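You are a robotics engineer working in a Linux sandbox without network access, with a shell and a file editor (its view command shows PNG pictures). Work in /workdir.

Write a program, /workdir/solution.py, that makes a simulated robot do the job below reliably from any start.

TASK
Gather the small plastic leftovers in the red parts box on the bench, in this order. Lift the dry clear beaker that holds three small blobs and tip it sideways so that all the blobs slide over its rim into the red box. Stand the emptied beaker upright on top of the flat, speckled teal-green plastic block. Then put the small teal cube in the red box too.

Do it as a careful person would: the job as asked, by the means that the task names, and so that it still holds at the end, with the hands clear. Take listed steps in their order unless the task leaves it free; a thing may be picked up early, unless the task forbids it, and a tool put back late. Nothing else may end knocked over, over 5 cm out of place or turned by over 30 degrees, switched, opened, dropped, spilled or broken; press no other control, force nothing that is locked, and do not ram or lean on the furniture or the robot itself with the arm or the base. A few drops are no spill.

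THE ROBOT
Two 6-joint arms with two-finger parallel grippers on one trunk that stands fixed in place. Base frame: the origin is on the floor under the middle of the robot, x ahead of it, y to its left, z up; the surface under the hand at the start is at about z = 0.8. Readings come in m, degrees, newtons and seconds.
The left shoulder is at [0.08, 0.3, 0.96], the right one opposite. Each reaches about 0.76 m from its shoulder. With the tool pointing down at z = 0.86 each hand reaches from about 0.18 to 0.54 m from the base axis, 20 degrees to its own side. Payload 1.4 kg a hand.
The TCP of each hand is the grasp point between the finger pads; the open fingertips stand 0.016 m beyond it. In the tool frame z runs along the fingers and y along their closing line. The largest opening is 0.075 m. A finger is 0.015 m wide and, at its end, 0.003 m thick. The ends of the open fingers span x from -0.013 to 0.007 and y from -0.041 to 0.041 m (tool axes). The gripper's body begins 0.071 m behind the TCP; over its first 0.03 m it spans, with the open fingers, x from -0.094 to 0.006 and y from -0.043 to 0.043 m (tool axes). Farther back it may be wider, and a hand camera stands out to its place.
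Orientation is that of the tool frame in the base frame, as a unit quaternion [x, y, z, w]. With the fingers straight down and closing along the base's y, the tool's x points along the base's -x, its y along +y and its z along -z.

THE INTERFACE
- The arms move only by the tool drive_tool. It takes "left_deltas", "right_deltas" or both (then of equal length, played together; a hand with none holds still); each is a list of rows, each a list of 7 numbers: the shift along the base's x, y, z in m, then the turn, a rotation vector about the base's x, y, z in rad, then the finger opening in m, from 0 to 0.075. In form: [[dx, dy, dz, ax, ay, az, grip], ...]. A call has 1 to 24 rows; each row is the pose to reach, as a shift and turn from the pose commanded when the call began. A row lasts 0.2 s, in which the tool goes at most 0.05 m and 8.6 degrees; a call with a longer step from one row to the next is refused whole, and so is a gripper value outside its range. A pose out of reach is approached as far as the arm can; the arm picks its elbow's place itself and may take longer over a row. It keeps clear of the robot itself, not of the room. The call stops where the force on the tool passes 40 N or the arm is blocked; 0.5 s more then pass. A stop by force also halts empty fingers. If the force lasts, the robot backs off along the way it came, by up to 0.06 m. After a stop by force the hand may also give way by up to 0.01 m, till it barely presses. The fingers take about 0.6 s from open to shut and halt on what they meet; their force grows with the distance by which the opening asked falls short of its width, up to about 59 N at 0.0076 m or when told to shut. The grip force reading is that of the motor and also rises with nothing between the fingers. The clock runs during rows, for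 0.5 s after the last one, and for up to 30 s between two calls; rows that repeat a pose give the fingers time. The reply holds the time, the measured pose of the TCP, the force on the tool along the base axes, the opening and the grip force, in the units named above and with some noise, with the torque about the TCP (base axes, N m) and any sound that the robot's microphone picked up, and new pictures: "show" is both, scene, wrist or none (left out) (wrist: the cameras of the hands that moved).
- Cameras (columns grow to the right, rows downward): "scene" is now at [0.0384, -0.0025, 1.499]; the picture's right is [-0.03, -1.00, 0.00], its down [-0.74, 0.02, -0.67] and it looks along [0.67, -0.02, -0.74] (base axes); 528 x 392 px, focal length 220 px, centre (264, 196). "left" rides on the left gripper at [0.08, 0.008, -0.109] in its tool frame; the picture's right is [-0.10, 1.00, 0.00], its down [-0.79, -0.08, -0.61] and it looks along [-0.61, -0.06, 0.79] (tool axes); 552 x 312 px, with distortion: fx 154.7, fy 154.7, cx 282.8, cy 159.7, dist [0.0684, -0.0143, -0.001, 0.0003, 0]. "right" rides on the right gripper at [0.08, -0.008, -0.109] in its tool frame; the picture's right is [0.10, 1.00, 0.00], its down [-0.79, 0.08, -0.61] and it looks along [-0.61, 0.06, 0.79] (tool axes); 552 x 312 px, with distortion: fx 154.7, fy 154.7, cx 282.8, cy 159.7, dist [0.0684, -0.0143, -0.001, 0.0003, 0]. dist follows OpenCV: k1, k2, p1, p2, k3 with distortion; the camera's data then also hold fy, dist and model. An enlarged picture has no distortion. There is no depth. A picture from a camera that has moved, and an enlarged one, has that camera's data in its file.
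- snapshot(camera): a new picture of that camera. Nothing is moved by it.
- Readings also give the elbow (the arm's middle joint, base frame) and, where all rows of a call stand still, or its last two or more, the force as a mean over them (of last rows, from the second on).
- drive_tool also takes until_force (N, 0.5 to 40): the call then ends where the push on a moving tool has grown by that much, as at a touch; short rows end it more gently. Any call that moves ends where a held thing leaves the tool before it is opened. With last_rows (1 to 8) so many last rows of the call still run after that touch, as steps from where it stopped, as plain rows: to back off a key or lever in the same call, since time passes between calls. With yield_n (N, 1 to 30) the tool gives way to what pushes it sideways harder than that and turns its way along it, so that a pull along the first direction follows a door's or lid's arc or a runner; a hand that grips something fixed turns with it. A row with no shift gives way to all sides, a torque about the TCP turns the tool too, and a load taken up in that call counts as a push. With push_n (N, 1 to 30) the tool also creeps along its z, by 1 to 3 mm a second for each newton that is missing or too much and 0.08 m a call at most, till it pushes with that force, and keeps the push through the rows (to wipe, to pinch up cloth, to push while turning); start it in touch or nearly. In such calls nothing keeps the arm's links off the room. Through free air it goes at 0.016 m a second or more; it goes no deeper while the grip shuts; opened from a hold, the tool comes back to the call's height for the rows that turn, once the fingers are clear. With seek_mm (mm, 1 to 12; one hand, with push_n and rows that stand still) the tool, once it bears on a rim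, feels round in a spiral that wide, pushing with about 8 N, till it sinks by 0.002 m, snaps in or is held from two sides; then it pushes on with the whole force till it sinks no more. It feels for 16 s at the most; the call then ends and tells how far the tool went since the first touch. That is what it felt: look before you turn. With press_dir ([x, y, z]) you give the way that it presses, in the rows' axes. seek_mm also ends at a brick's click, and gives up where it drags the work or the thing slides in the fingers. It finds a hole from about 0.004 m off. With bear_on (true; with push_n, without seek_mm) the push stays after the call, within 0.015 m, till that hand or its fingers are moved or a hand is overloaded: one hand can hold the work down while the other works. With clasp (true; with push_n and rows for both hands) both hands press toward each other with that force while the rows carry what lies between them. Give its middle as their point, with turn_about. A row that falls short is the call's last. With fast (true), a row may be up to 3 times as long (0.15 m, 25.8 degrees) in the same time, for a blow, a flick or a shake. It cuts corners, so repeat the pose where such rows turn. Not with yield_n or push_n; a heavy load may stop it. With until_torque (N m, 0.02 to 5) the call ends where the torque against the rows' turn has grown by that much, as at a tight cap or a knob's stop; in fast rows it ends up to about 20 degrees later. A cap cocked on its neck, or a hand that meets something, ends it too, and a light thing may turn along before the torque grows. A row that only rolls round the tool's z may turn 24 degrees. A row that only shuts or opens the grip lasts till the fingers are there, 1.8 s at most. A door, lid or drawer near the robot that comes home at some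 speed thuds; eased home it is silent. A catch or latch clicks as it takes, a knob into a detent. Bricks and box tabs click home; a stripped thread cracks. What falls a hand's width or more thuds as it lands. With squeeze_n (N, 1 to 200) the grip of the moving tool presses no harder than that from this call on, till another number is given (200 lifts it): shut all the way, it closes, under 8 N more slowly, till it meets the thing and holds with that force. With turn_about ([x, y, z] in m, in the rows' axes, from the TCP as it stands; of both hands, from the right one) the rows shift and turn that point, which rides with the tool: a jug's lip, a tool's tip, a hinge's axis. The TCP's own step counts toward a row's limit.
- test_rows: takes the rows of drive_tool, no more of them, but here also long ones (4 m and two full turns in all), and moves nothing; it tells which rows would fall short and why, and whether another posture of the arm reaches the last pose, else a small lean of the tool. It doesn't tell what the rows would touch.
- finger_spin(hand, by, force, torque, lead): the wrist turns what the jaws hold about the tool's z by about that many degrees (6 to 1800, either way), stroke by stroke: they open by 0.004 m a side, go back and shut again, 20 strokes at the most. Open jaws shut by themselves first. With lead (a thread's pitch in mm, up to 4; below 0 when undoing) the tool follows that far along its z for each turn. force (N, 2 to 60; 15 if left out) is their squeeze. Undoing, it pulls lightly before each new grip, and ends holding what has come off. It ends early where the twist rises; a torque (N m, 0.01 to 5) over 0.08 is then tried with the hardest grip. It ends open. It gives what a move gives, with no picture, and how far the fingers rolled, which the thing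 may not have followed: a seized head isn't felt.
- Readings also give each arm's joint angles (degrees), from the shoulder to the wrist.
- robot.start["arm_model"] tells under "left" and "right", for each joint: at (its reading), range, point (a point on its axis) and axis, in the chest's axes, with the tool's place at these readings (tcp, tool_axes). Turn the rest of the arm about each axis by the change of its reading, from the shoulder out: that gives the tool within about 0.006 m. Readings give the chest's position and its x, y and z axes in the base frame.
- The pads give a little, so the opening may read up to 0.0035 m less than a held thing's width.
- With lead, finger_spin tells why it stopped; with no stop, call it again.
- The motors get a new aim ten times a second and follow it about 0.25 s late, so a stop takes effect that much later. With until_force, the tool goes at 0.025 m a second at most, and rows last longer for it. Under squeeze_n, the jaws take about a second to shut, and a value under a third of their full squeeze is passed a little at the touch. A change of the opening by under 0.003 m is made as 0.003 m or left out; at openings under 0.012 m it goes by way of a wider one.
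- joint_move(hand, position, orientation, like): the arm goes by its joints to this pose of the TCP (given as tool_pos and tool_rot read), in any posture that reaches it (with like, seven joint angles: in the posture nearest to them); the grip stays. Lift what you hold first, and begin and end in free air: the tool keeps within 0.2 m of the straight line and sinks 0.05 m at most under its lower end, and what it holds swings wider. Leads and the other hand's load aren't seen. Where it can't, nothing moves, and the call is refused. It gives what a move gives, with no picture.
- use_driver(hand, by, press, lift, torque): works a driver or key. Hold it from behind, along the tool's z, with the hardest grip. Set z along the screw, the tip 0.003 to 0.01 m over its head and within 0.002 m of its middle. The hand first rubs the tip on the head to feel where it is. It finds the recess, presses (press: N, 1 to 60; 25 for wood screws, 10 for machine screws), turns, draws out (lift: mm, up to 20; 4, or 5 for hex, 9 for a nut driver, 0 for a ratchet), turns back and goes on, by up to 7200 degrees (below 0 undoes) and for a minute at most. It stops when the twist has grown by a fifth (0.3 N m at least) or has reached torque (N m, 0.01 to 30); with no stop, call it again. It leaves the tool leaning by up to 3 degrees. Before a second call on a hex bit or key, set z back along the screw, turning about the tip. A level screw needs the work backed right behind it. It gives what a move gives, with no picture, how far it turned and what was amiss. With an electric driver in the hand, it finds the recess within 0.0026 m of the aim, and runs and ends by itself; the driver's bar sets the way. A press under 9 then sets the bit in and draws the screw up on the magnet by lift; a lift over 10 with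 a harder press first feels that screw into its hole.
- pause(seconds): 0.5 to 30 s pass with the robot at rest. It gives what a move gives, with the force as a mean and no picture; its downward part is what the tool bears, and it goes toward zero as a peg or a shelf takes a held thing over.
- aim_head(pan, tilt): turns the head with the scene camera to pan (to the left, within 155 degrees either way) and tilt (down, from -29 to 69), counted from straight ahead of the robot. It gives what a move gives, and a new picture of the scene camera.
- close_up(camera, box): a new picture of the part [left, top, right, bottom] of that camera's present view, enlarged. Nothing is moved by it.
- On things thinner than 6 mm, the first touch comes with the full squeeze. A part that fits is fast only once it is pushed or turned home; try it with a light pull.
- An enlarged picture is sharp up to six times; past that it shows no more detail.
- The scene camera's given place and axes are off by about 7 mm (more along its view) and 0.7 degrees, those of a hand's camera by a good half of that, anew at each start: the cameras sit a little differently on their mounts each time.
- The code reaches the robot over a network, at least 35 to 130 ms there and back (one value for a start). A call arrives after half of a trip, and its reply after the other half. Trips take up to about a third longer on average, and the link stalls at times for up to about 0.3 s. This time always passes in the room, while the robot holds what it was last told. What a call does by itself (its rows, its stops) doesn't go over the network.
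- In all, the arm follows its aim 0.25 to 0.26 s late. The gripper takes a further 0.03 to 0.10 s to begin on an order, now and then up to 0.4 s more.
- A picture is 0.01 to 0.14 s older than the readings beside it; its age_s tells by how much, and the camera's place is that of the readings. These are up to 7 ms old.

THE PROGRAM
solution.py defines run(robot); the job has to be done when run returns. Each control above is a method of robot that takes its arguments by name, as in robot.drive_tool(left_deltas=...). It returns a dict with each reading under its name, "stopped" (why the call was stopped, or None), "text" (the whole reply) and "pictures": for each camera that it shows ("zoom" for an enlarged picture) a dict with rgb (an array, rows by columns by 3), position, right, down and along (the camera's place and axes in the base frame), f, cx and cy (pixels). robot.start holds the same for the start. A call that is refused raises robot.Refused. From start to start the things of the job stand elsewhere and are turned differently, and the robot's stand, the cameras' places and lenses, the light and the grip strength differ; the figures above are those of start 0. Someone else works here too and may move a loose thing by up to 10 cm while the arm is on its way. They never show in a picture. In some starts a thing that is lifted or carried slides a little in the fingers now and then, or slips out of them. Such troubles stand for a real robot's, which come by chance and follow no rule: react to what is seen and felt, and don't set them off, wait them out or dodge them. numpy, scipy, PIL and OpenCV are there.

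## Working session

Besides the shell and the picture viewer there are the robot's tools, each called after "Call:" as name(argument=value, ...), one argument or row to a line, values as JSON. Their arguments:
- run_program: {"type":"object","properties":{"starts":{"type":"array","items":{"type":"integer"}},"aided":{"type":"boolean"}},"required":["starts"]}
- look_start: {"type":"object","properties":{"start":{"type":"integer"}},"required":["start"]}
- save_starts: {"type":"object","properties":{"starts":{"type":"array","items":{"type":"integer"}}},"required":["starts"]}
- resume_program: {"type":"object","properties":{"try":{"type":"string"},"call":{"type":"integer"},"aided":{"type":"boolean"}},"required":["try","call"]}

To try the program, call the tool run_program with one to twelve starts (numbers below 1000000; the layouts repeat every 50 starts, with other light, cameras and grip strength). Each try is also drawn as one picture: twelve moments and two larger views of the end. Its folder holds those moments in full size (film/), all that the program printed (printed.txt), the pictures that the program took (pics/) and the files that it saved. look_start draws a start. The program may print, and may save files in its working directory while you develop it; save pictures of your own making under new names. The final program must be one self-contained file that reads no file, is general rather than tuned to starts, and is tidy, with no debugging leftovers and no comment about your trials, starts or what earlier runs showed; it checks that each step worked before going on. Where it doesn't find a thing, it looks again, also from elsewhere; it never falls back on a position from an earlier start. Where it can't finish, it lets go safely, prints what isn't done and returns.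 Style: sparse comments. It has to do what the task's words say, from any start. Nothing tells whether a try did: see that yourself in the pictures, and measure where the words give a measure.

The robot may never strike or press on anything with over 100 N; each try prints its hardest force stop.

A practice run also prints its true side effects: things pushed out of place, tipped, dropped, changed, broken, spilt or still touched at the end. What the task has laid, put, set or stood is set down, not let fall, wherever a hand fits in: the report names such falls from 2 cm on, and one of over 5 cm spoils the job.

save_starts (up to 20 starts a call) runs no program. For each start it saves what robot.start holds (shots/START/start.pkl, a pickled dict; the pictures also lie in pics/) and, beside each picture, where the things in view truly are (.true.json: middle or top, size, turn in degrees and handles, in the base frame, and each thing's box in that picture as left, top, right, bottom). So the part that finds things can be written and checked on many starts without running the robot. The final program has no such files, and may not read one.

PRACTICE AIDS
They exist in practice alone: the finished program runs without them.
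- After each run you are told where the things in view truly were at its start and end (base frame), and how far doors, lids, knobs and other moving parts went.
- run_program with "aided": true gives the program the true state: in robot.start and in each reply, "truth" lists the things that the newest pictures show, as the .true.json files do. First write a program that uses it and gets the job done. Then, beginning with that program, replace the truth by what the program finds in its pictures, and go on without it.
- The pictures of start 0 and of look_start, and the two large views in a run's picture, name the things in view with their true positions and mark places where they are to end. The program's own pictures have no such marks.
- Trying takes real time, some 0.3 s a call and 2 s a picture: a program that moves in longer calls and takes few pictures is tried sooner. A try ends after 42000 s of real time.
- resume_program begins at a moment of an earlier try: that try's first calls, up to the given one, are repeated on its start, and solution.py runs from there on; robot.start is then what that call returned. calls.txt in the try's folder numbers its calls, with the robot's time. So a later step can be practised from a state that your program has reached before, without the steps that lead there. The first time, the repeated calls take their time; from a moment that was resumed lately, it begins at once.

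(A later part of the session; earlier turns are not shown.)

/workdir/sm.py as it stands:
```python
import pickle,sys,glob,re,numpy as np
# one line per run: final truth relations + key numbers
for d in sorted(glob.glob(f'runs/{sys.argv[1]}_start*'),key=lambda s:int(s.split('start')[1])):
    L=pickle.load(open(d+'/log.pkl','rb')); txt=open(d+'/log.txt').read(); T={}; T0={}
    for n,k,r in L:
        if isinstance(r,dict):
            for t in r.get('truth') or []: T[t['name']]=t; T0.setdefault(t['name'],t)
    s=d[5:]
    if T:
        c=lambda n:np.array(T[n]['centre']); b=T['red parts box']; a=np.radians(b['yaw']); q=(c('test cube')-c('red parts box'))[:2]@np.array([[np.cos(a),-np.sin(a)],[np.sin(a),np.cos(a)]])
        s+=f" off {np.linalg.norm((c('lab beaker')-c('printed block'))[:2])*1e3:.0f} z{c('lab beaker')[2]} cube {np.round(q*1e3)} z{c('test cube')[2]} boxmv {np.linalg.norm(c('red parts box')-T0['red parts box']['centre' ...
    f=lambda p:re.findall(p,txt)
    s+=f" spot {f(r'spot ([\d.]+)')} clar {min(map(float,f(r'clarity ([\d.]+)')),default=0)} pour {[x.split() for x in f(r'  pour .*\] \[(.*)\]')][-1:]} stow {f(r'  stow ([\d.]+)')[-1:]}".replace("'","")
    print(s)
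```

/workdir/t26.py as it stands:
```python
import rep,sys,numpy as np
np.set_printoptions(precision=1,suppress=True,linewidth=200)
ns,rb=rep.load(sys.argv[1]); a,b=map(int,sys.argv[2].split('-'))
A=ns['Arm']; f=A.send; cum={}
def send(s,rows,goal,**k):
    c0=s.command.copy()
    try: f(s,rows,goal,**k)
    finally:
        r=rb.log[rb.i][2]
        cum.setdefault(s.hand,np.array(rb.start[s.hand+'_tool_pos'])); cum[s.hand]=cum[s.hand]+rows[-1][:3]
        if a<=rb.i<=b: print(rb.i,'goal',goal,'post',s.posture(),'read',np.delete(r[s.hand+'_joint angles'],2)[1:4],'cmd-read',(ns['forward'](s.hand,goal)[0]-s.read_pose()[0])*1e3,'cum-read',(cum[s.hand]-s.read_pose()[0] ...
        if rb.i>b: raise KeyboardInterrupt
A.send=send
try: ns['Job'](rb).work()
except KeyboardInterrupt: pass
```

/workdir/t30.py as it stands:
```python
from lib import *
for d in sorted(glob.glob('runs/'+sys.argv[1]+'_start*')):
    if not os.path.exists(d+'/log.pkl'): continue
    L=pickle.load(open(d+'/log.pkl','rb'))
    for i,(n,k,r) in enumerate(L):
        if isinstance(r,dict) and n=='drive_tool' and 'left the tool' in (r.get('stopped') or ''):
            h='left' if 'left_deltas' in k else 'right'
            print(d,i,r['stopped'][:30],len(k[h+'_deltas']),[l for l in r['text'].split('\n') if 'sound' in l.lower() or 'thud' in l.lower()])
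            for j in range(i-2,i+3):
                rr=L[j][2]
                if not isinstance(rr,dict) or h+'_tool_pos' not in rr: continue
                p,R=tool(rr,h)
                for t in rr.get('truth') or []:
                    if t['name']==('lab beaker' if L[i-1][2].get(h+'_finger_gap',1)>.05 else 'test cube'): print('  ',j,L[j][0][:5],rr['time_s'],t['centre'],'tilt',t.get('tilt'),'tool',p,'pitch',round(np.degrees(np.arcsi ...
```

Call:
run_program(
  starts=[27,29,30,34,35,37,38,39,58,82],
  aided=true,
)

```text
start 27: the program ran to its end; ended at 134 s after 67 calls; force stops 0; side effects: none; picture: runs/022_start27/film.png
truly, at the start (base frame, m): lab beaker middle [0.574, 0.059, 0.847], turned -50.0 degrees; red parts box middle [0.462, -0.119, 0.83], turned 89.0 degrees; printed block middle [0.326, 0.188, 0.811], turned -64.0 degrees; test cube middle [0.328, 0.017, 0.812], turned -128.0 degrees; laptop lid middle [0.454, -0.436, 0.813], turned to -0.0 degrees (shut 0.0, open 125.0); laptop middle [0.454, -0.436, 0.805], turned -90.0 degrees; printed bracket middle [0.402, -0.138, 0.821], turned 140.0 degrees; printed bracket middle [0.522, -0.14, 0.821], turned 89.0 degrees; sponge middle [0.56, 0.18, 0.816]; cable comb middle [0.462, -0.099, 0.811], turned 114.0 degrees; used print sheet middle [0.618, 0.375, 0.801], turned -90.0 degrees; printed pot middle [0.655, 0.54, 0.822], turned -90.0 degrees; glue stick middle [0.76, 0.2, 0.848], turned -90.0 degrees; beaker of water middle [0.8, 0.285, 0.847], turned -90.0 degrees; printed gear middle [0.728, 0.535, 0.81], turned -90.0 degrees
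truly, at the end (base frame, m): lab beaker middle [0.322, 0.188, 0.869], turned -37.0 degrees; red parts box middle [0.462, -0.119, 0.83], turned 89.0 degrees; purge blob middle [0.418, -0.085, 0.808], turned 86.0 degrees; purge blob middle [0.494, -0.118, 0.805], turned -100.0 degrees; printed block middle [0.326, 0.188, 0.811], turned -64.0 degrees; test cube middle [0.328, 0.017, 0.812], turned -128.0 degrees; sponge middle [0.56, 0.18, 0.816]; laptop lid middle [0.454, -0.436, 0.813], turned to -0.0 degrees (shut 0.0, open 125.0); laptop middle [0.454, -0.436, 0.805], turned -90.0 degrees; cable comb middle [0.466, -0.097, 0.811], turned 117.0 degrees; printed bracket middle [0.401, -0.139, 0.821], turned 140.0 degrees; used print sheet middle [0.618, 0.375, 0.801], turned -90.0 degrees; printed bracket middle [0.522, -0.14, 0.821], turned 90.0 degrees; glue stick middle [0.76, 0.2, 0.848], turned -90.0 degrees
truly, parts that move: laptop lid turns from 0 (shut) to 125 (open) degrees: -0 at the start, -0 to -0 on the way, -0 at the end; pliers handle turns from 0 (shut) to 28 (open) degrees: 0 at the start, 0 to 0 on the way, 0 at the end
Setback: the left arm did not finish its move (it fell short) | Setback: the left arm did not finish its move (it fell short) | Setback: the left arm did not finish its move (it fell short) | Setback: the left arm did not finish its move (it fell short) | Setback: the left arm did not finish its move (it fell short) | Setback: the left arm did not finish its move (it fell short) | Setback: the lef

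start 29: the program ran to its end; ended at 196 s after 113 calls; force stops 0; side effects: none; picture: runs/022_start29/film.png
truly, at the start (base frame, m): lab beaker middle [0.595, 0.061, 0.847], turned -92.0 degrees; red parts box middle [0.585, -0.135, 0.83], turned 162.0 degrees; printed block middle [0.472, 0.146, 0.811], turned -102.0 degrees; test cube middle [0.439, -0.193, 0.812], turned 148.0 degrees; laptop lid middle [0.504, -0.436, 0.813], turned to -0.0 degrees (shut 0.0, open 125.0); laptop middle [0.504, -0.436, 0.805], turned -90.0 degrees; printed bracket middle [0.585, -0.198, 0.821], turned -148.0 degrees; cable comb middle [0.566, -0.129, 0.811], turned -173.0 degrees; sponge middle [0.61, 0.18, 0.816]; used print sheet middle [0.668, 0.375, 0.801], turned -90.0 degrees; printed bracket middle [0.623, -0.084, 0.821], turned 162.0 degrees; printed pot middle [0.705, 0.54, 0.822], turned -90.0 degrees; glue stick middle [0.81, 0.2, 0.848], turned -90.0 degrees
truly, at the end (base frame, m): lab beaker middle [0.481, 0.156, 0.869], turned -85.0 degrees; red parts box middle [0.586, -0.135, 0.83], turned 162.0 degrees; printed block middle [0.472, 0.146, 0.811], turned -102.0 degrees; test cube middle [0.633, -0.137, 0.815], turned 168.0 degrees; laptop lid middle [0.504, -0.436, 0.813], turned to -0.0 degrees (shut 0.0, open 125.0); laptop middle [0.504, -0.436, 0.805], turned -90.0 degrees; printed bracket middle [0.586, -0.199, 0.821], turned -149.0 degrees; used print sheet middle [0.668, 0.375, 0.801], turned -90.0 degrees
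truly, parts that move: laptop lid turns from 0 (shut) to 125 (open) degrees: -0 at the start, -0 to -0 on the way, -0 at the end; pliers handle turns from 0 (shut) to 28 (open) degrees: 0 at the start, 0 to 0 on the way, 0 at the end
Setback: the right arm did not finish its move (stopped in row 7 (right hand): the held thing left the tool; the commanded pose is now the measured one)

start 30: the program ran to its end; ended at 140 s after 82 calls; force stops 0; side effects: none; picture: runs/022_start30/film.png
truly, at the start (base frame, m): lab beaker middle [0.445, -0.014, 0.847], turned -130.0 degrees; red parts box middle [0.666, -0.156, 0.83], turned 39.0 degrees; printed block middle [0.425, 0.114, 0.811], turned -120.0 degrees; test cube middle [0.393, -0.148, 0.812], turned -27.0 degrees; laptop lid middle [0.504, -0.486, 0.813], turned to -0.0 degrees (shut 0.0, open 125.0); laptop middle [0.504, -0.486, 0.805], turned -90.0 degrees; sponge middle [0.61, 0.13, 0.816]; printed bracket middle [0.613, -0.122, 0.821], turned 89.0 degrees; used print sheet middle [0.668, 0.325, 0.801], turned -90.0 degrees; printed bracket middle [0.688, -0.215, 0.821], turned 39.0 degrees; cable comb middle [0.681, -0.143, 0.811], turned 64.0 degrees; printed pot middle [0.705, 0.49, 0.822], turned -90.0 degrees; sanding block middle [0.61, 0.665, 0.815], turned 0.0 degrees; printed gear middle [0.778, 0.485, 0.81], turned -90.0 degrees; glue stick middle [0.81, 0.15, 0.848], turned -90.0 degrees
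truly, at the end (base frame, m): lab beaker middle [0.424, 0.112, 0.869], turned -118.0 degrees; red parts box middle [0.667, -0.155, 0.83], turned 39.0 degrees; printed block middle [0.425, 0.114, 0.811], turned -120.0 degrees; test cube middle [0.665, -0.089, 0.815], turned -49.0 degrees; laptop lid middle [0.504, -0.486, 0.813], turned to -0.0 degrees (shut 0.0, open 125.0); laptop middle [0.504, -0.486, 0.805], turned -90.0 degrees
truly, parts that move: laptop lid turns from 0 (shut) to 125 (open) degrees: -0 at the start, -0 to -0 on the way, -0 at the end; pliers handle turns from 0 (shut) to 28 (open) degrees: 0 at the start, 0 to 0 on the way, 0 at the end

start 34: the program ran to its end; ended at 171 s after 102 calls; force stops 0; side effects: none; picture: runs/022_start34/film.png
truly, at the start (base frame, m): lab beaker middle [0.643, -0.09, 0.847], turned 26.0 degrees; red parts box middle [0.606, -0.242, 0.83], turned -92.0 degrees; printed block middle [0.445, 0.121, 0.811], turned -25.0 degrees; test cube middle [0.322, -0.085, 0.812], turned -157.0 degrees; printed bracket middle [0.547, -0.22, 0.821], turned -92.0 degrees; cable comb middle [0.605, -0.262, 0.811], turned -67.0 degrees; laptop lid middle [0.504, -0.536, 0.813], turned to -0.0 degrees (shut 0.0, open 125.0); laptop middle [0.504, -0.536, 0.805], turned -90.0 degrees; printed bracket middle [0.667, -0.224, 0.821], turned -42.0 degrees; used print sheet middle [0.668, 0.275, 0.801], turned -90.0 degrees; sponge middle [0.61, 0.08, 0.816]; printed pot middle [0.705, 0.44, 0.822], turned -90.0 degrees; sanding block middle [0.61, 0.615, 0.815], turned 0.0 degrees; printed gear middle [0.778, 0.435, 0.81], turned -90.0 degrees
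truly, at the end (base frame, m): lab beaker middle [0.448, 0.121, 0.869], turned 62.0 degrees; red parts box middle [0.606, -0.242, 0.83], turned -92.0 degrees; printed block middle [0.445, 0.121, 0.811], turned -25.0 degrees; test cube middle [0.597, -0.201, 0.815], turned -108.0 degrees; laptop lid middle [0.504, -0.536, 0.813], turned to -0.0 degrees (shut 0.0, open 125.0); laptop middle [0.504, -0.536, 0.805], turned -90.0 degrees; printed bracket middle [0.547, -0.22, 0.821], turned -92.0 degrees; cable comb middle [0.604, -0.263, 0.811], turned -63.0 degrees; sanding block middle [0.61, 0.615, 0.815], turned 0.0 degrees
truly, parts that move: laptop lid turns from 0 (shut) to 125 (open) degrees: -0 at the start, -0 to -0 on the way, -0 at the end; pliers handle turns from 0 (shut) to 28 (open) degrees: 0 at the start, 0 to 0 on the way, 0 at the end
Setback: the cube is not where it was

start 35: the program ran to its end; ended at 222 s after 125 calls; force stops 0; side effects: none; picture: runs/022_start35/film.png
truly, at the start (base frame, m): lab beaker middle [0.624, -0.036, 0.847], turned 159.0 degrees; red parts box middle [0.524, -0.194, 0.83], turned -88.0 degrees; printed block middle [0.324, 0.061, 0.811], turned 30.0 degrees; test cube middle [0.306, -0.045, 0.812], turned -71.0 degrees; printed bracket middle [0.463, -0.176, 0.821], turned -88.0 degrees; cable comb middle [0.525, -0.214, 0.811], turned -63.0 degrees; laptop lid middle [0.504, -0.486, 0.813], turned to -0.0 degrees (shut 0.0, open 125.0); laptop middle [0.504, -0.486, 0.805], turned -90.0 degrees; printed bracket middle [0.583, -0.172, 0.821], turned -38.0 degrees; sponge middle [0.61, 0.13, 0.816]; used print sheet middle [0.668, 0.325, 0.801], turned -90.0 degrees; printed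 pot middle [0.705, 0.49, 0.822], turned -90.0 degrees; sanding block middle [0.61, 0.665, 0.815], turned 0.0 degrees; printed gear middle [0.778, 0.485, 0.81], turned -90.0 degrees; glue stick middle [0.81, 0.15, 0.848], turned -90.0 degrees
truly, at the end (base frame, m): lab beaker middle [0.327, 0.069, 0.869], turned -169.0 degrees; red parts box middle [0.524, -0.194, 0.83], turned -88.0 degrees; printed block middle [0.324, 0.061, 0.811], turned 30.0 degrees; test cube middle [0.513, -0.158, 0.815], turned -1.0 degrees; laptop lid middle [0.504, -0.486, 0.813], turned to -0.0 degrees (shut 0.0, open 125.0); laptop middle [0.504, -0.486, 0.805], turned -90.0 degrees; printed bracket middle [0.463, -0.174, 0.821], turned -88.0 degrees; cable comb middle [0.525, -0.214, 0.811], turned -63.0 degrees; used print sheet middle [0.668, 0.325, 0.801], turned -90.0 degrees; printed bracket middle [0.583, -0.172, 0.821], turned -38.0 degrees
truly, parts that move: laptop lid turns from 0 (shut) to 125 (open) degrees: -0 at the start, -0 to -0 on the way, -0 at the end; pliers handle turns from 0 (shut) to 28 (open) degrees: 0 at the start, 0 to 0 on the way, 0 at the end
Setback: the right arm did not finish its move (stopped in row 6 (right hand): the held thing left the tool; the commanded pose is now the measured one) | Setback: the cube is not where it was

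start 37: the program ran to its end; ended at 156 s after 89 calls; force stops 0; side effects: none; picture: runs/022_start37/film.png
truly, at the start (base frame, m): lab beaker middle [0.636, 0.109, 0.847], turned 47.0 degrees; red parts box middle [0.649, -0.094, 0.83], turned 11.0 degrees; printed block middle [0.497, 0.217, 0.811], turned -70.0 degrees; test cube middle [0.409, 0.033, 0.812], turned 154.0 degrees; laptop lid middle [0.554, -0.386, 0.813], turned to -0.0 degrees (shut 0.0, open 125.0); laptop middle [0.554, -0.386, 0.805], turned -90.0 degrees; sponge middle [0.66, 0.23, 0.816]; printed bracket middle [0.64, -0.157, 0.821], turned 11.0 degrees; printed bracket middle [0.618, -0.039, 0.821], turned 61.0 degrees; cable comb middle [0.669, -0.09, 0.811], turned 36.0 degrees; used print sheet middle [0.718, 0.425, 0.801], turned -90.0 degrees
truly, at the end (base frame, m): lab beaker middle [0.496, 0.215, 0.869], turned 62.0 degrees; red parts box middle [0.65, -0.094, 0.83], turned 10.0 degrees; printed block middle [0.497, 0.217, 0.811], turned -70.0 degrees; test cube middle [0.675, -0.022, 0.815], turned 124.0 degrees; laptop lid middle [0.554, -0.386, 0.813], turned to -0.0 degrees (shut 0.0, open 125.0); laptop middle [0.554, -0.386, 0.805], turned -90.0 degrees
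truly, parts that move: laptop lid turns from 0 (shut) to 125 (open) degrees: -0 at the start, -0 to -0 on the way, -0 at the end; pliers handle turns from 0 (shut) to 28 (open) degrees: 0 at the start, 0 to 0 on the way, 0 at the end

start 38: the program ran to its end; ended at 149 s after 86 calls; force stops 0; side effects: none; picture: runs/022_start38/film.png
truly, at the start (base frame, m): lab beaker middle [0.551, 0.133, 0.847], turned -145.0 degrees; red parts box middle [0.541, -0.109, 0.83], turned 85.0 degrees; printed block middle [0.429, 0.089, 0.811], turned 93.0 degrees; test cube middle [0.312, 0.023, 0.812], turned -94.0 degrees; laptop lid middle [0.504, -0.386, 0.813], turned to -0.0 degrees (shut 0.0, open 125.0); laptop middle [0.504, -0.386, 0.805], turned -90.0 degrees; printed bracket middle [0.479, -0.123, 0.821], turned 135.0 degrees; sponge middle [0.61, 0.23, 0.816]; printed bracket middle [0.599, -0.134, 0.821], turned 85.0 degrees; cable comb middle [0.543, -0.089, 0.811], turned 110.0 degrees; used print sheet middle [0.668, 0.425, 0.801], turned -90.0 degrees; glue stick middle [0.81, 0.25, 0.848], turned -90.0 degrees; printed pot middle [0.705, 0.59, 0.822], turned -90.0 degrees
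truly, at the end (base frame, m): lab beaker middle [0.426, 0.089, 0.869], turned -140.0 degrees; red parts box middle [0.542, -0.108, 0.83], turned 85.0 degrees; purge blob middle [0.497, -0.087, 0.808], turned -49.0 degrees; printed block middle [0.429, 0.089, 0.811], turned 93.0 degrees; test cube middle [0.586, -0.079, 0.815], turned -24.0 degrees; laptop lid middle [0.504, -0.386, 0.813], turned to -0.0 degrees (shut 0.0, open 125.0); laptop middle [0.504, -0.386, 0.805], turned -90.0 degrees; printed bracket middle [0.48, -0.123, 0.821], turned 135.0 degrees; sponge middle [0.61, 0.23, 0.816]; used print sheet middle [0.668, 0.425, 0.801], turned -90.0 degrees
truly, parts that move: laptop lid turns from 0 (shut) to 125 (open) degrees: -0 at the start, -0 to -0 on the way, -0 at the end; pliers handle turns from 0 (shut) to 28 (open) degrees: 0 at the start, 0 to 0 on the way, 0 at the end

start 39: the program ran to its end; ended at 194 s after 111 calls; force stops 0; side effects: none; picture: runs/022_start39/film.png
truly, at the start (base frame, m): lab beaker middle [0.616, 0.082, 0.847], turned 158.0 degrees; red parts box middle [0.57, -0.08, 0.83], turned -90.0 degrees; printed block middle [0.382, 0.263, 0.811], turned -97.0 degrees; test cube middle [0.431, 0.016, 0.812], turned -164.0 degrees; laptop lid middle [0.504, -0.386, 0.813], turned to -0.0 degrees (shut 0.0, open 125.0); laptop middle [0.504, -0.386, 0.805], turned -90.0 degrees; sponge middle [0.61, 0.23, 0.816]; cable comb middle [0.57, -0.1, 0.811], turned -65.0 degrees; printed bracket middle [0.51, -0.06, 0.821], turned -90.0 degrees; used print sheet middle [0.668, 0.425, 0.801], turned -90.0 degrees; printed bracket middle [0.63, -0.06, 0.821], turned -40.0 degrees; glue stick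 middle [0.81, 0.25, 0.848], turned -90.0 degrees; printed pot middle [0.705, 0.59, 0.822], turned -90.0 degrees
truly, at the end (base frame, m): lab beaker middle [0.387, 0.262, 0.869], turned -150.0 degrees; red parts box middle [0.57, -0.08, 0.83], turned -90.0 degrees; printed block middle [0.382, 0.263, 0.811], turned -97.0 degrees; test cube middle [0.53, -0.116, 0.815], turned 174.0 degrees; laptop lid middle [0.504, -0.386, 0.813], turned to -0.0 degrees (shut 0.0, open 125.0); laptop middle [0.504, -0.386, 0.805], turned -90.0 degrees; sponge middle [0.61, 0.23, 0.816]; used print sheet middle [0.668, 0.425, 0.801], turned -90.0 degrees
truly, parts that move: laptop lid turns from 0 (shut) to 125 (open) degrees: -0 at the start, -0 to -0 on the way, -0 at the end; pliers handle turns from 0 (shut) to 28 (open) degrees: 0 at the start, 0 to 0 on the way, 0 at the end
Setback: the right arm did not finish its move (stopped in row 6 (right hand): the held thing left the tool; the commanded pose is now the measured one)

start 58: the program ran to its end; ended at 144 s after 84 calls; force stops 0; side effects: none; picture: runs/022_start58/film.png
truly, at the start (base frame, m): lab beaker middle [0.623, 0.111, 0.847], turned 14.0 degrees; red parts box middle [0.619, -0.048, 0.83], turned 91.0 degrees; printed block middle [0.427, 0.11, 0.811], turned 36.0 degrees; test cube middle [0.47, -0.119, 0.812], turned -149.0 degrees; laptop lid middle [0.554, -0.386, 0.813], turned to -0.0 degrees (shut 0.0, open 125.0); laptop middle [0.554, -0.386, 0.805], turned -90.0 degrees; sponge middle [0.66, 0.23, 0.816]; printed bracket middle [0.559, -0.069, 0.821], turned 141.0 degrees; cable comb middle [0.619, -0.028, 0.811], turned 116.0 degrees; used print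 sheet middle [0.718, 0.425, 0.801], turned -90.0 degrees; printed bracket middle [0.679, -0.067, 0.821], turned 91.0 degrees
truly, at the end (base frame, m): lab beaker middle [0.424, 0.102, 0.869], turned 41.0 degrees; red parts box middle [0.619, -0.048, 0.83], turned 91.0 degrees; purge blob middle [0.593, -0.03, 0.805], turned -165.0 degrees; purge blob middle [0.568, -0.021, 0.805], turned 92.0 degrees; printed block middle [0.427, 0.11, 0.811], turned 36.0 degrees; test cube middle [0.594, -0.043, 0.82], turned -126.0 degrees; laptop lid middle [0.554, -0.386, 0.813], turned to -0.0 degrees (shut 0.0, open 125.0); laptop middle [0.554, -0.386, 0.805], turned -90.0 degrees
truly, parts that move: laptop lid turns from 0 (shut) to 125 (open) degrees: -0 at the start, -0 to -0 on the way, -0 at the end; pliers handle turns from 0 (shut) to 28 (open) degrees: 0 at the start, 0 to 0 on the way, 0 at the end

start 82: the program ran to its end; ended at 151 s after 89 calls; force stops 0; side effects: none; picture: runs/022_start82/film.png
truly, at the start (base frame, m): lab beaker middle [0.637, 0.048, 0.847], turned 73.0 degrees; red parts box middle [0.741, -0.144, 0.83], turned 59.0 degrees; printed block middle [0.365, 0.016, 0.811], turned 88.0 degrees; test cube middle [0.545, -0.145, 0.812], turned 148.0 degrees; laptop lid middle [0.554, -0.436, 0.813], turned to -0.0 degrees (shut 0.0, open 125.0); laptop middle [0.554, -0.436, 0.805], turned -90.0 degrees; sponge middle [0.66, 0.18, 0.816]; printed bracket middle [0.679, -0.131, 0.821], turned 109.0 degrees; used print sheet middle [0.718, 0.375, 0.801], turned -90.0 degrees; printed bracket middle [0.782, -0.192, 0.821], turned 59.0 degrees; cable comb middle [0.751, -0.127, 0.811], turned 84.0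 degrees; printed pot middle [0.755, 0.54, 0.822], turned -90.0 degrees
truly, at the end (base frame, m): lab beaker middle [0.366, 0.013, 0.869], turned 88.0 degrees; red parts box middle [0.735, -0.147, 0.83], turned 59.0 degrees; printed block middle [0.365, 0.016, 0.811], turned 88.0 degrees; test cube middle [0.721, -0.129, 0.815], turned 118.0 degrees; laptop lid middle [0.554, -0.436, 0.813], turned to -0.0 degrees (shut 0.0, open 125.0); laptop middle [0.554, -0.436, 0.805], turned -90.0 degrees
truly, parts that move: laptop lid turns from 0 (shut) to 125 (open) degrees: -0 at the start, -0 to -0 on the way, -0 at the end; pliers handle turns from 0 (shut) to 28 (open) degrees: 0 at the start, 0 to 0 on the way, 0 at the end
```

```bash
cd /workdir && python sm.py 022 | cut -c1-130; python t30.py 022 | grep -v "pause\|gap 0.0 "; grep -B6 -m3 "Setback" runs/022_start27/log.txt | cut -c1-170; export OMP_NUM_THREADS=1 OPENBLAS_NUM_THREADS=1; sed -i "s/s.command.copy()/s.command.copy(); np.set_printoptions(precision=1)/" t26.py; python t26.py 022_start27 46-55 | cut -c1-170
```

```text
022_start27 off 4 z0.869 cube [134. 136.] z0.812 boxmv 0 spot [0.05] clar 0.51 pour [[-6., 40., 120.]] stow []
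022_start29 off 13 z0.869 cube [-45. -13.] z0.815 boxmv 1 spot [0.04] clar 0.5 pour [[-22., -40., 130.]] stow [4.5]
022_start30 off 2 z0.869 cube [40. 53.] z0.815 boxmv 1 spot [0.1] clar 0.53 pour [[-27., -40., 130.]] stow [5.1]
022_start34 off 3 z0.869 cube [-41. -10.] z0.815 boxmv 0 spot [0.02] clar 0.61 pour [[45., 40., 130.]] stow [2.1]
022_start35 off 9 z0.869 cube [-36. -10.] z0.815 boxmv 0 spot [0.04] clar 0.58 pour [[92., 20., 130.]] stow [0.9]
022_start37 off 2 z0.869 cube [37. 67.] z0.815 boxmv 1 spot [0.0] clar 0.55 pour [[59., 40., 130.]] stow [7.1]
022_start38 off 3 z0.869 cube [ 33. -41.] z0.815 boxmv 1 spot [0.09] clar 0.54 pour [[92., 20., 130.]] stow [3.4]
022_start39 off 5 z0.869 cube [ 36. -40.] z0.815 boxmv 0 spot [0.07] clar 0.65 pour [[64., 40., 130.]] stow [3.3]
022_start58 off 9 z0.869 cube [ 5. 25.] z0.82 boxmv 0 spot [0.26] clar 0.53 pour [[74., 40., 130.]] stow [5.5]
022_start82 off 3 z0.869 cube [ 8. 21.] z0.815 boxmv 7 spot [0.1] clar 0.53 pour [[53., 50., 120.]] stow [15.5]
runs/022_start29 25 stopped in row 7 (right hand): 7 []
   23 drive 40.6 [0.597, 0.061, 0.847] tilt 0 tool [0.5898 0.0668 0.8747] pitch 29 gap 0.0749 0.0
   24 drive 42.8 [0.598, 0.06, 0.848] tilt 0 tool [0.5891 0.0665 0.8737] pitch 30 gap 0.0677 30.4
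   25 drive 45.2 [0.614, 0.069, 0.847] tilt 0 tool [0.5888 0.0656 0.9636] pitch 30 gap 0.038 0.1
runs/022_start35 23 stopped in row 6 (right hand): 6 []
   21 drive 39.5 [0.624, -0.036, 0.847] tilt 0 tool [ 0.6194 -0.0328  0.8702] pitch 31 gap 0.0749 0.1
   22 drive 41.5 [0.624, -0.035, 0.848] tilt 0 tool [ 0.6199 -0.033   0.8702] pitch 31 gap 0.0697 30.5
   23 drive 44.1 [0.616, -0.04, 0.847] tilt 0 tool [ 0.6184 -0.0343  0.9562] pitch 31 gap 0.0348 0.1
runs/022_start39 24 stopped in row 6 (right hand): 7 []
   22 drive 39.2 [0.616, 0.082, 0.847] tilt 0 tool [0.6085 0.0914 0.8775] pitch 28 gap 0.075 0.1
   23 drive 41.2 [0.616, 0.082, 0.847] tilt 0 tool [0.6083 0.0918 0.8774] pitch 28 gap 0.0693 28.2
   24 drive 43.1 [0.602, 0.074, 0.847] tilt 0 tool [0.603  0.0894 0.9634] pitch 28 gap 0.0424 0.0
  glass [ 0.2  0.4 -0.3] tilt 1.0 clarity 0.6
  hold [ 5.9 -0.  61.2] 50.4
#51 t95.3 l n5 d[0. 0. 0.] p[0.3328, 0.1868, 0.8845] q[ 22 -14 145  10  90   2] F[-0.6, 0.4, 2.2] gap 0.075 0.0 
#52 t98.7 l n14 d[-28.7  11.2   9.9] p[0.3048, 0.1976, 0.892] q[ 22 -24 150  15  90   2] F[3.2, -0.9, 0.8] gap 0.075 0.0 
#53 t101.3 l n11 d[-41.   17.1  20.8] p[0.2697, 0.2114, 0.909] q[ 22 -37 152  26  90   2] F[2.9, -0.4, 1.0] gap 0.075 0.1 
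#54 t102.2 l n7 d[ 0.3 -0.1 68.1] p[0.2681, 0.2123, 0.9228] q[ 22 -38 149  30  90   2] F[-0.3, 0.3, -2.4] gap 0.075 0.0 
Setback: the left arm did not finish its move (it fell short)
#55 t104.8 l n10 d[ 7.5 -3.7 -0.7] p[0.2766, 0.2083, 0.9234] q[ 22 -36 148  28  90   2] F[-0.4, 0.5, -2.2] gap 0.075 0.0 
Setback: the left arm did not finish its move (it fell short)
#56 t107.3 l n10 d[ 8.5 -4.1  0.9] p[0.2857, 0.2046, 0.9254] q[ 22 -34 148  25  90   2] F[-2.1, 0.9, -2.6] gap 0.075 0.0 
Setback: the left arm did not finish its move (it fell short)
46 goal [ 22.2 -15.4 143.5  13.4  89.9   2.2] post [ 22.3 -15.4 143.6  14.4  90.1   2.1] read [-15.4 143.7  14.3] cmd-read [ 3.9 -1.8  2.6] cum-read [ 3.9 -1.8  2.6] 
47 goal [ 22.2 -14.6 144.6  12.1  89.9   2.2] post [ 22.3 -14.8 144.6  12.9  90.1   2. ] read [-14.8 144.5  12.9] cmd-read [ 2.6 -0.9  0.8] cum-read [ 2.6 -0.9  0.8] 
48 goal [ 22.2 -14.1 145.2  11.   89.9   2.2] post [ 22.3 -14.5 145.1  11.5  90.1   2. ] read [-14.4 145.1  11.5] cmd-read [ 0.4 -0.3 -1.6] cum-read [ 0.4 -0.3 -1.6] 
49 goal [ 22.2 -13.6 145.9   9.8  89.9   2.2] post [ 22.3 -14.1 145.3  10.1  90.1   2. ] read [-14.  145.3  10. ] cmd-read [-2.7  0.8 -5.1] cum-read [-2.7  0.8 -5.1] 
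51 goal [ 22.2 -13.6 145.9   9.8  89.9   2.2] post [ 22.3 -14.1 145.3  10.1  90.1   2. ] read [-14.  145.4  10. ] cmd-read [-2.6  0.9 -5. ] cum-read [-2.6  0.9 -5. ] 
52 goal [ 22.4 -23.7 150.   15.2  90.    2.2] post [ 22.4 -23.6 149.7  14.7  90.    2.2] read [-23.7 149.7  14.7] cmd-read [-3.3  1.3 -2.6] cum-read [-3.3  1.3 -2.6] 
53 goal [ 22.1 -39.6 152.1  28.7  89.7   1.9] post [ 22.4 -36.7 151.6  25.9  89.9   2.2] read [-36.7 151.6  25.9] cmd-read [-9.2  4.6  1.2] cum-read [-9.2  4.6  1.2] 
54 goal [ 22.1 -39.3 136.2  44.8  89.7   1.9] post [ 22.4 -38.  148.9  29.9  89.9   2.1] read [-38.  148.9  29.8] cmd-read [-7.3  3.6 55.6] cum-read [-7.3  3.6 55.6] 
55 goal [ 22.2 -37.5 135.9  43.   89.7   1.9] post [ 22.5 -35.8 148.2  27.7  90.1   2.3] read [-35.8 148.2  27.7] cmd-read [-8.4  3.9 54.2] cum-read [-8.4  3.9 54.2] 
```

```bash
cd /workdir && ls && wc -l src/*.py && cat src/e_arm.py
```

```text
__pycache__
ag.py
build.sh
cal.pkl
crop.py
dbg.py
dev
ed.py
gt.py
lg.sh
lib.py
mont.py
mv.py
pics
pv.py
rep.py
runs
shots
sm.py
solution.py
src
src_v1
src_v2
src_v3
start0
stow.pkl
t1.py
t10.py
t11.py
t12.py
t13.py
t14.py
t15.py
t16.py
t17.py
t18.py
t19.py
t2.py
t20.py
t21.py
t22.py
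t23.py
t24.py
t25.py
t26.py
t27.py
t28.py
t29.py
t3.py
t30.py
t31.py
t4.py
t5.py
t6.py
t7.py
t8.py
t9.py
tb.sh
tbl.py
tt.py
v
viz.py
x1.py
x2_t.py
  131 src/a_kin.py
  268 src/b_vision.py
  192 src/c_belief.py
  208 src/d_plan.py
  128 src/e_arm.py
  517 src/f_job.py
 1444 total


# ---------------------------------------------------------------- motion

PARKED = np.array([-25.0, -10.0, 95.0, 65.0, 90.0, 0.0])
ROW_SHIFT, ROW_TURN, ROW_JOINTS = 0.04, 7.0, np.array([5.0, 4.0, 4.5, 7.0, 7.0, 7.0])
FRICTION = np.array([0.12, 0.7, 0.45, 0.38, 0.26, 0.18])
LEAST_ELBOW = 25.0


class Setback(Exception):
    """A step did not work out; the job goes on from a fresh survey."""


class Arm:
    """Moves one hand to true poses. Every move starts from the measured pose."""

    def __init__(self, job, hand):
        self.job, self.belief, self.hand = job, job.belief, hand
        self.grip = OPEN
        self.command, self.sag = self.posture(), np.zeros(6)

    def reading(self, key):
        return self.job.readings[f"{self.hand}_{key}"]

    def read_pose(self):
        return np.array(self.reading("tool_pos"), float), Rotation.from_quat(self.reading("tool_rot")).as_matrix()

    def posture(self):
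        return joints(self.hand, *self.read_pose())

    def pose(self):
        return self.belief.true_pose(self.hand, *self.read_pose())

    def send(self, rows, goal, **options):
        reply = self.job.robot.drive_tool(**{self.hand + "_deltas": rows}, **options)
        self.job.readings.update(reply)
        self.command = self.posture() if reply["stopped"] else goal
        lead = goal - self.posture()
        if reply["stopped"] or np.abs(lead).max() > 7:
            self.sag = np.zeros(6)
            raise Setback(f"the {self.hand} arm did not finish its move ({reply['stopped'] or 'it fell short'})")
        self.sag = np.clip(self.sag, lead - FRICTION, lead + FRICTION)

    def commands(self, path):
        """Joint commands that lead each joint by its friction, so that the readings follow the path."""
        drawn_in = np.outer(np.maximum(LEAST_ELBOW - path[:, 2], 0), [0, -0.5, 1, -0.5, 0, 0])
        path = np.r_[[self.posture()], np.clip(path + drawn_in, JOINT_LO + 1, JOINT_HI - 1)]
        leads = [self.command - path[0]]
        for step in np.diff(path, axis=0):
            leads.append(np.clip(leads[-1] + 7 * step, self.sag - FRICTION, self.sag + FRICTION))
        return (path + leads)[1:]

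    def play(self, commands, pace=1.0, rest=1):
        """Runs through a dense list of joint commands."""
        path = np.r_[[self.command], commands]
        p, R = forward(self.hand, path)
        steps = np.max([length(np.diff(p, axis=0)) / ROW_SHIFT, length(turn_between(R[:-1], R[1:])) / ROW_TURN,
                        np.abs(np.diff(path, axis=0) / ROW_JOINTS).max(1)], 0)
        clock = np.r_[0, np.cumsum(steps + 1e-9)] / pace
        ticks = np.r_[np.linspace(0, clock[-1], int(np.ceil(clock[-1])) + 1), [clock[-1]] * rest]
        path = np.stack([np.interp(ticks, clock, joint) for joint in path.T], 1)
        p, R = forward(self.hand, path)
        for first in range(0, len(p) - 1, 24):
            part = slice(first + 1, first + 25)
            rows = np.c_[p[part] - p[first], np.radians(turn_between(R[first], R[part]))]
            self.send([[*row, self.grip] for row in rows.tolist()], path[part][-1])

    def follow(self, p, R, **options):
        self.play(self.commands(self.belief.read_joints(self.hand, p, R)), **options)

    def line(self, p, R=None, **options):
        p0, R0 = self.pose()
        t = np.linspace(0, 1, 41)[1:, None]
        self.follow(p0 + t * (p - p0), turn(t * turn_between(R0, R0 if R is None else R)) @ R0, **options)

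    def settle(self, p, R, tolerance):
        """Takes up what the soft joints lag; the tolerance is ahead, sideways and upward of the fingers."""
        side = R[:, 1] * [1, 1, 0] / length(R[:2, 1])
        for _ in range(3):
            now, turned = self.pose()
            miss = np.abs(np.stack([np.cross(side, UP), side, UP]) @ (p - now))
            if np.all(miss < tolerance) and length(turn_between(turned, R)) < 1.5:
                return
            self.line(p, R, pace=0.3, rest=2)
        if length(self.pose()[0] - p) > 0.012:
            raise Setback(f"the {self.hand} hand does not get to its place")

    def swing(self, goal, room, spheres, **options):
        """Goes to these joint readings, arching over what stands in the way."""
        t = np.linspace(0, 1, 61)[:, None]
        straight = self.posture() * (1 - t) + goal * t
        arch = np.minimum(1, 5 * np.minimum(t, 1 - t)) * [0, -1, 0, 1, 0, 0]
        paths = np.clip(straight + np.array([0, 4, 8, 14, 20, 28])[:, None, None] * arch, JOINT_LO, JOINT_HI)
        clear = room.clearance(self.hand, *self.belief.true_pose(self.hand, *forward(self.hand, paths)), spheres)
        needed = np.minimum(0.04, np.minimum(clear[0, 0] + 0.15 * t, clear[0, -1] + 0.15 * (1 - t)) - 0.004)[:, 0]
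        self.play(self.commands(paths[np.argmax(np.minimum(clear - needed, 0).min(1)), 1:]), **options)

    def travel(self, p, R, room, spheres, **options):
        self.swing(self.belief.read_joints(self.hand, p, R), room, spheres, **options)

    def above(self, p, R, height):
        """The point this high over p, drawn in where the reach asks for that."""
        back = np.arange(0, 0.1, 0.005)
        goals = p + height * UP - back[:, None] * heading(azimuth(p - shoulder(self.hand)))
        return goals[np.argmin(strain(self.belief, self.hand, goals, np.stack([R] * len(back))) + 100 * back)]

    def rise(self, height):
        p, R = self.pose()
        if p[2] < height:
            self.line(self.above(p, R, height - p[2]), pace=0.6)

    def lower(self, depth, step=0.004):
        """Goes straight down in short steps until the hand stays behind because its load is borne."""
        p, R = self.pose()
        drops = step / 4 * np.arange(1, 4 * int(depth / step) + 1)
        path = self.commands(self.belief.read_joints(self.hand, p - np.outer(drops, UP), np.stack([R] * len(drops))))
        heights = [np.inf, p[2]]
        for commands in path.reshape(-1, 4, 6):
            self.play(commands, pace=0.15, rest=1)
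            heights.append(self.pose()[0][2])
            if heights[-3] - heights[-1] < 0.7 * step:
                return
        raise Setback(f"the {self.hand} hand finds nothing to set its load on")

    def set_grip(self, opening, **options):
        self.grip, self.sag = opening, np.zeros(6)
        self.send([[0.0] * 6 + [opening]] * 5, self.command, **options)
```

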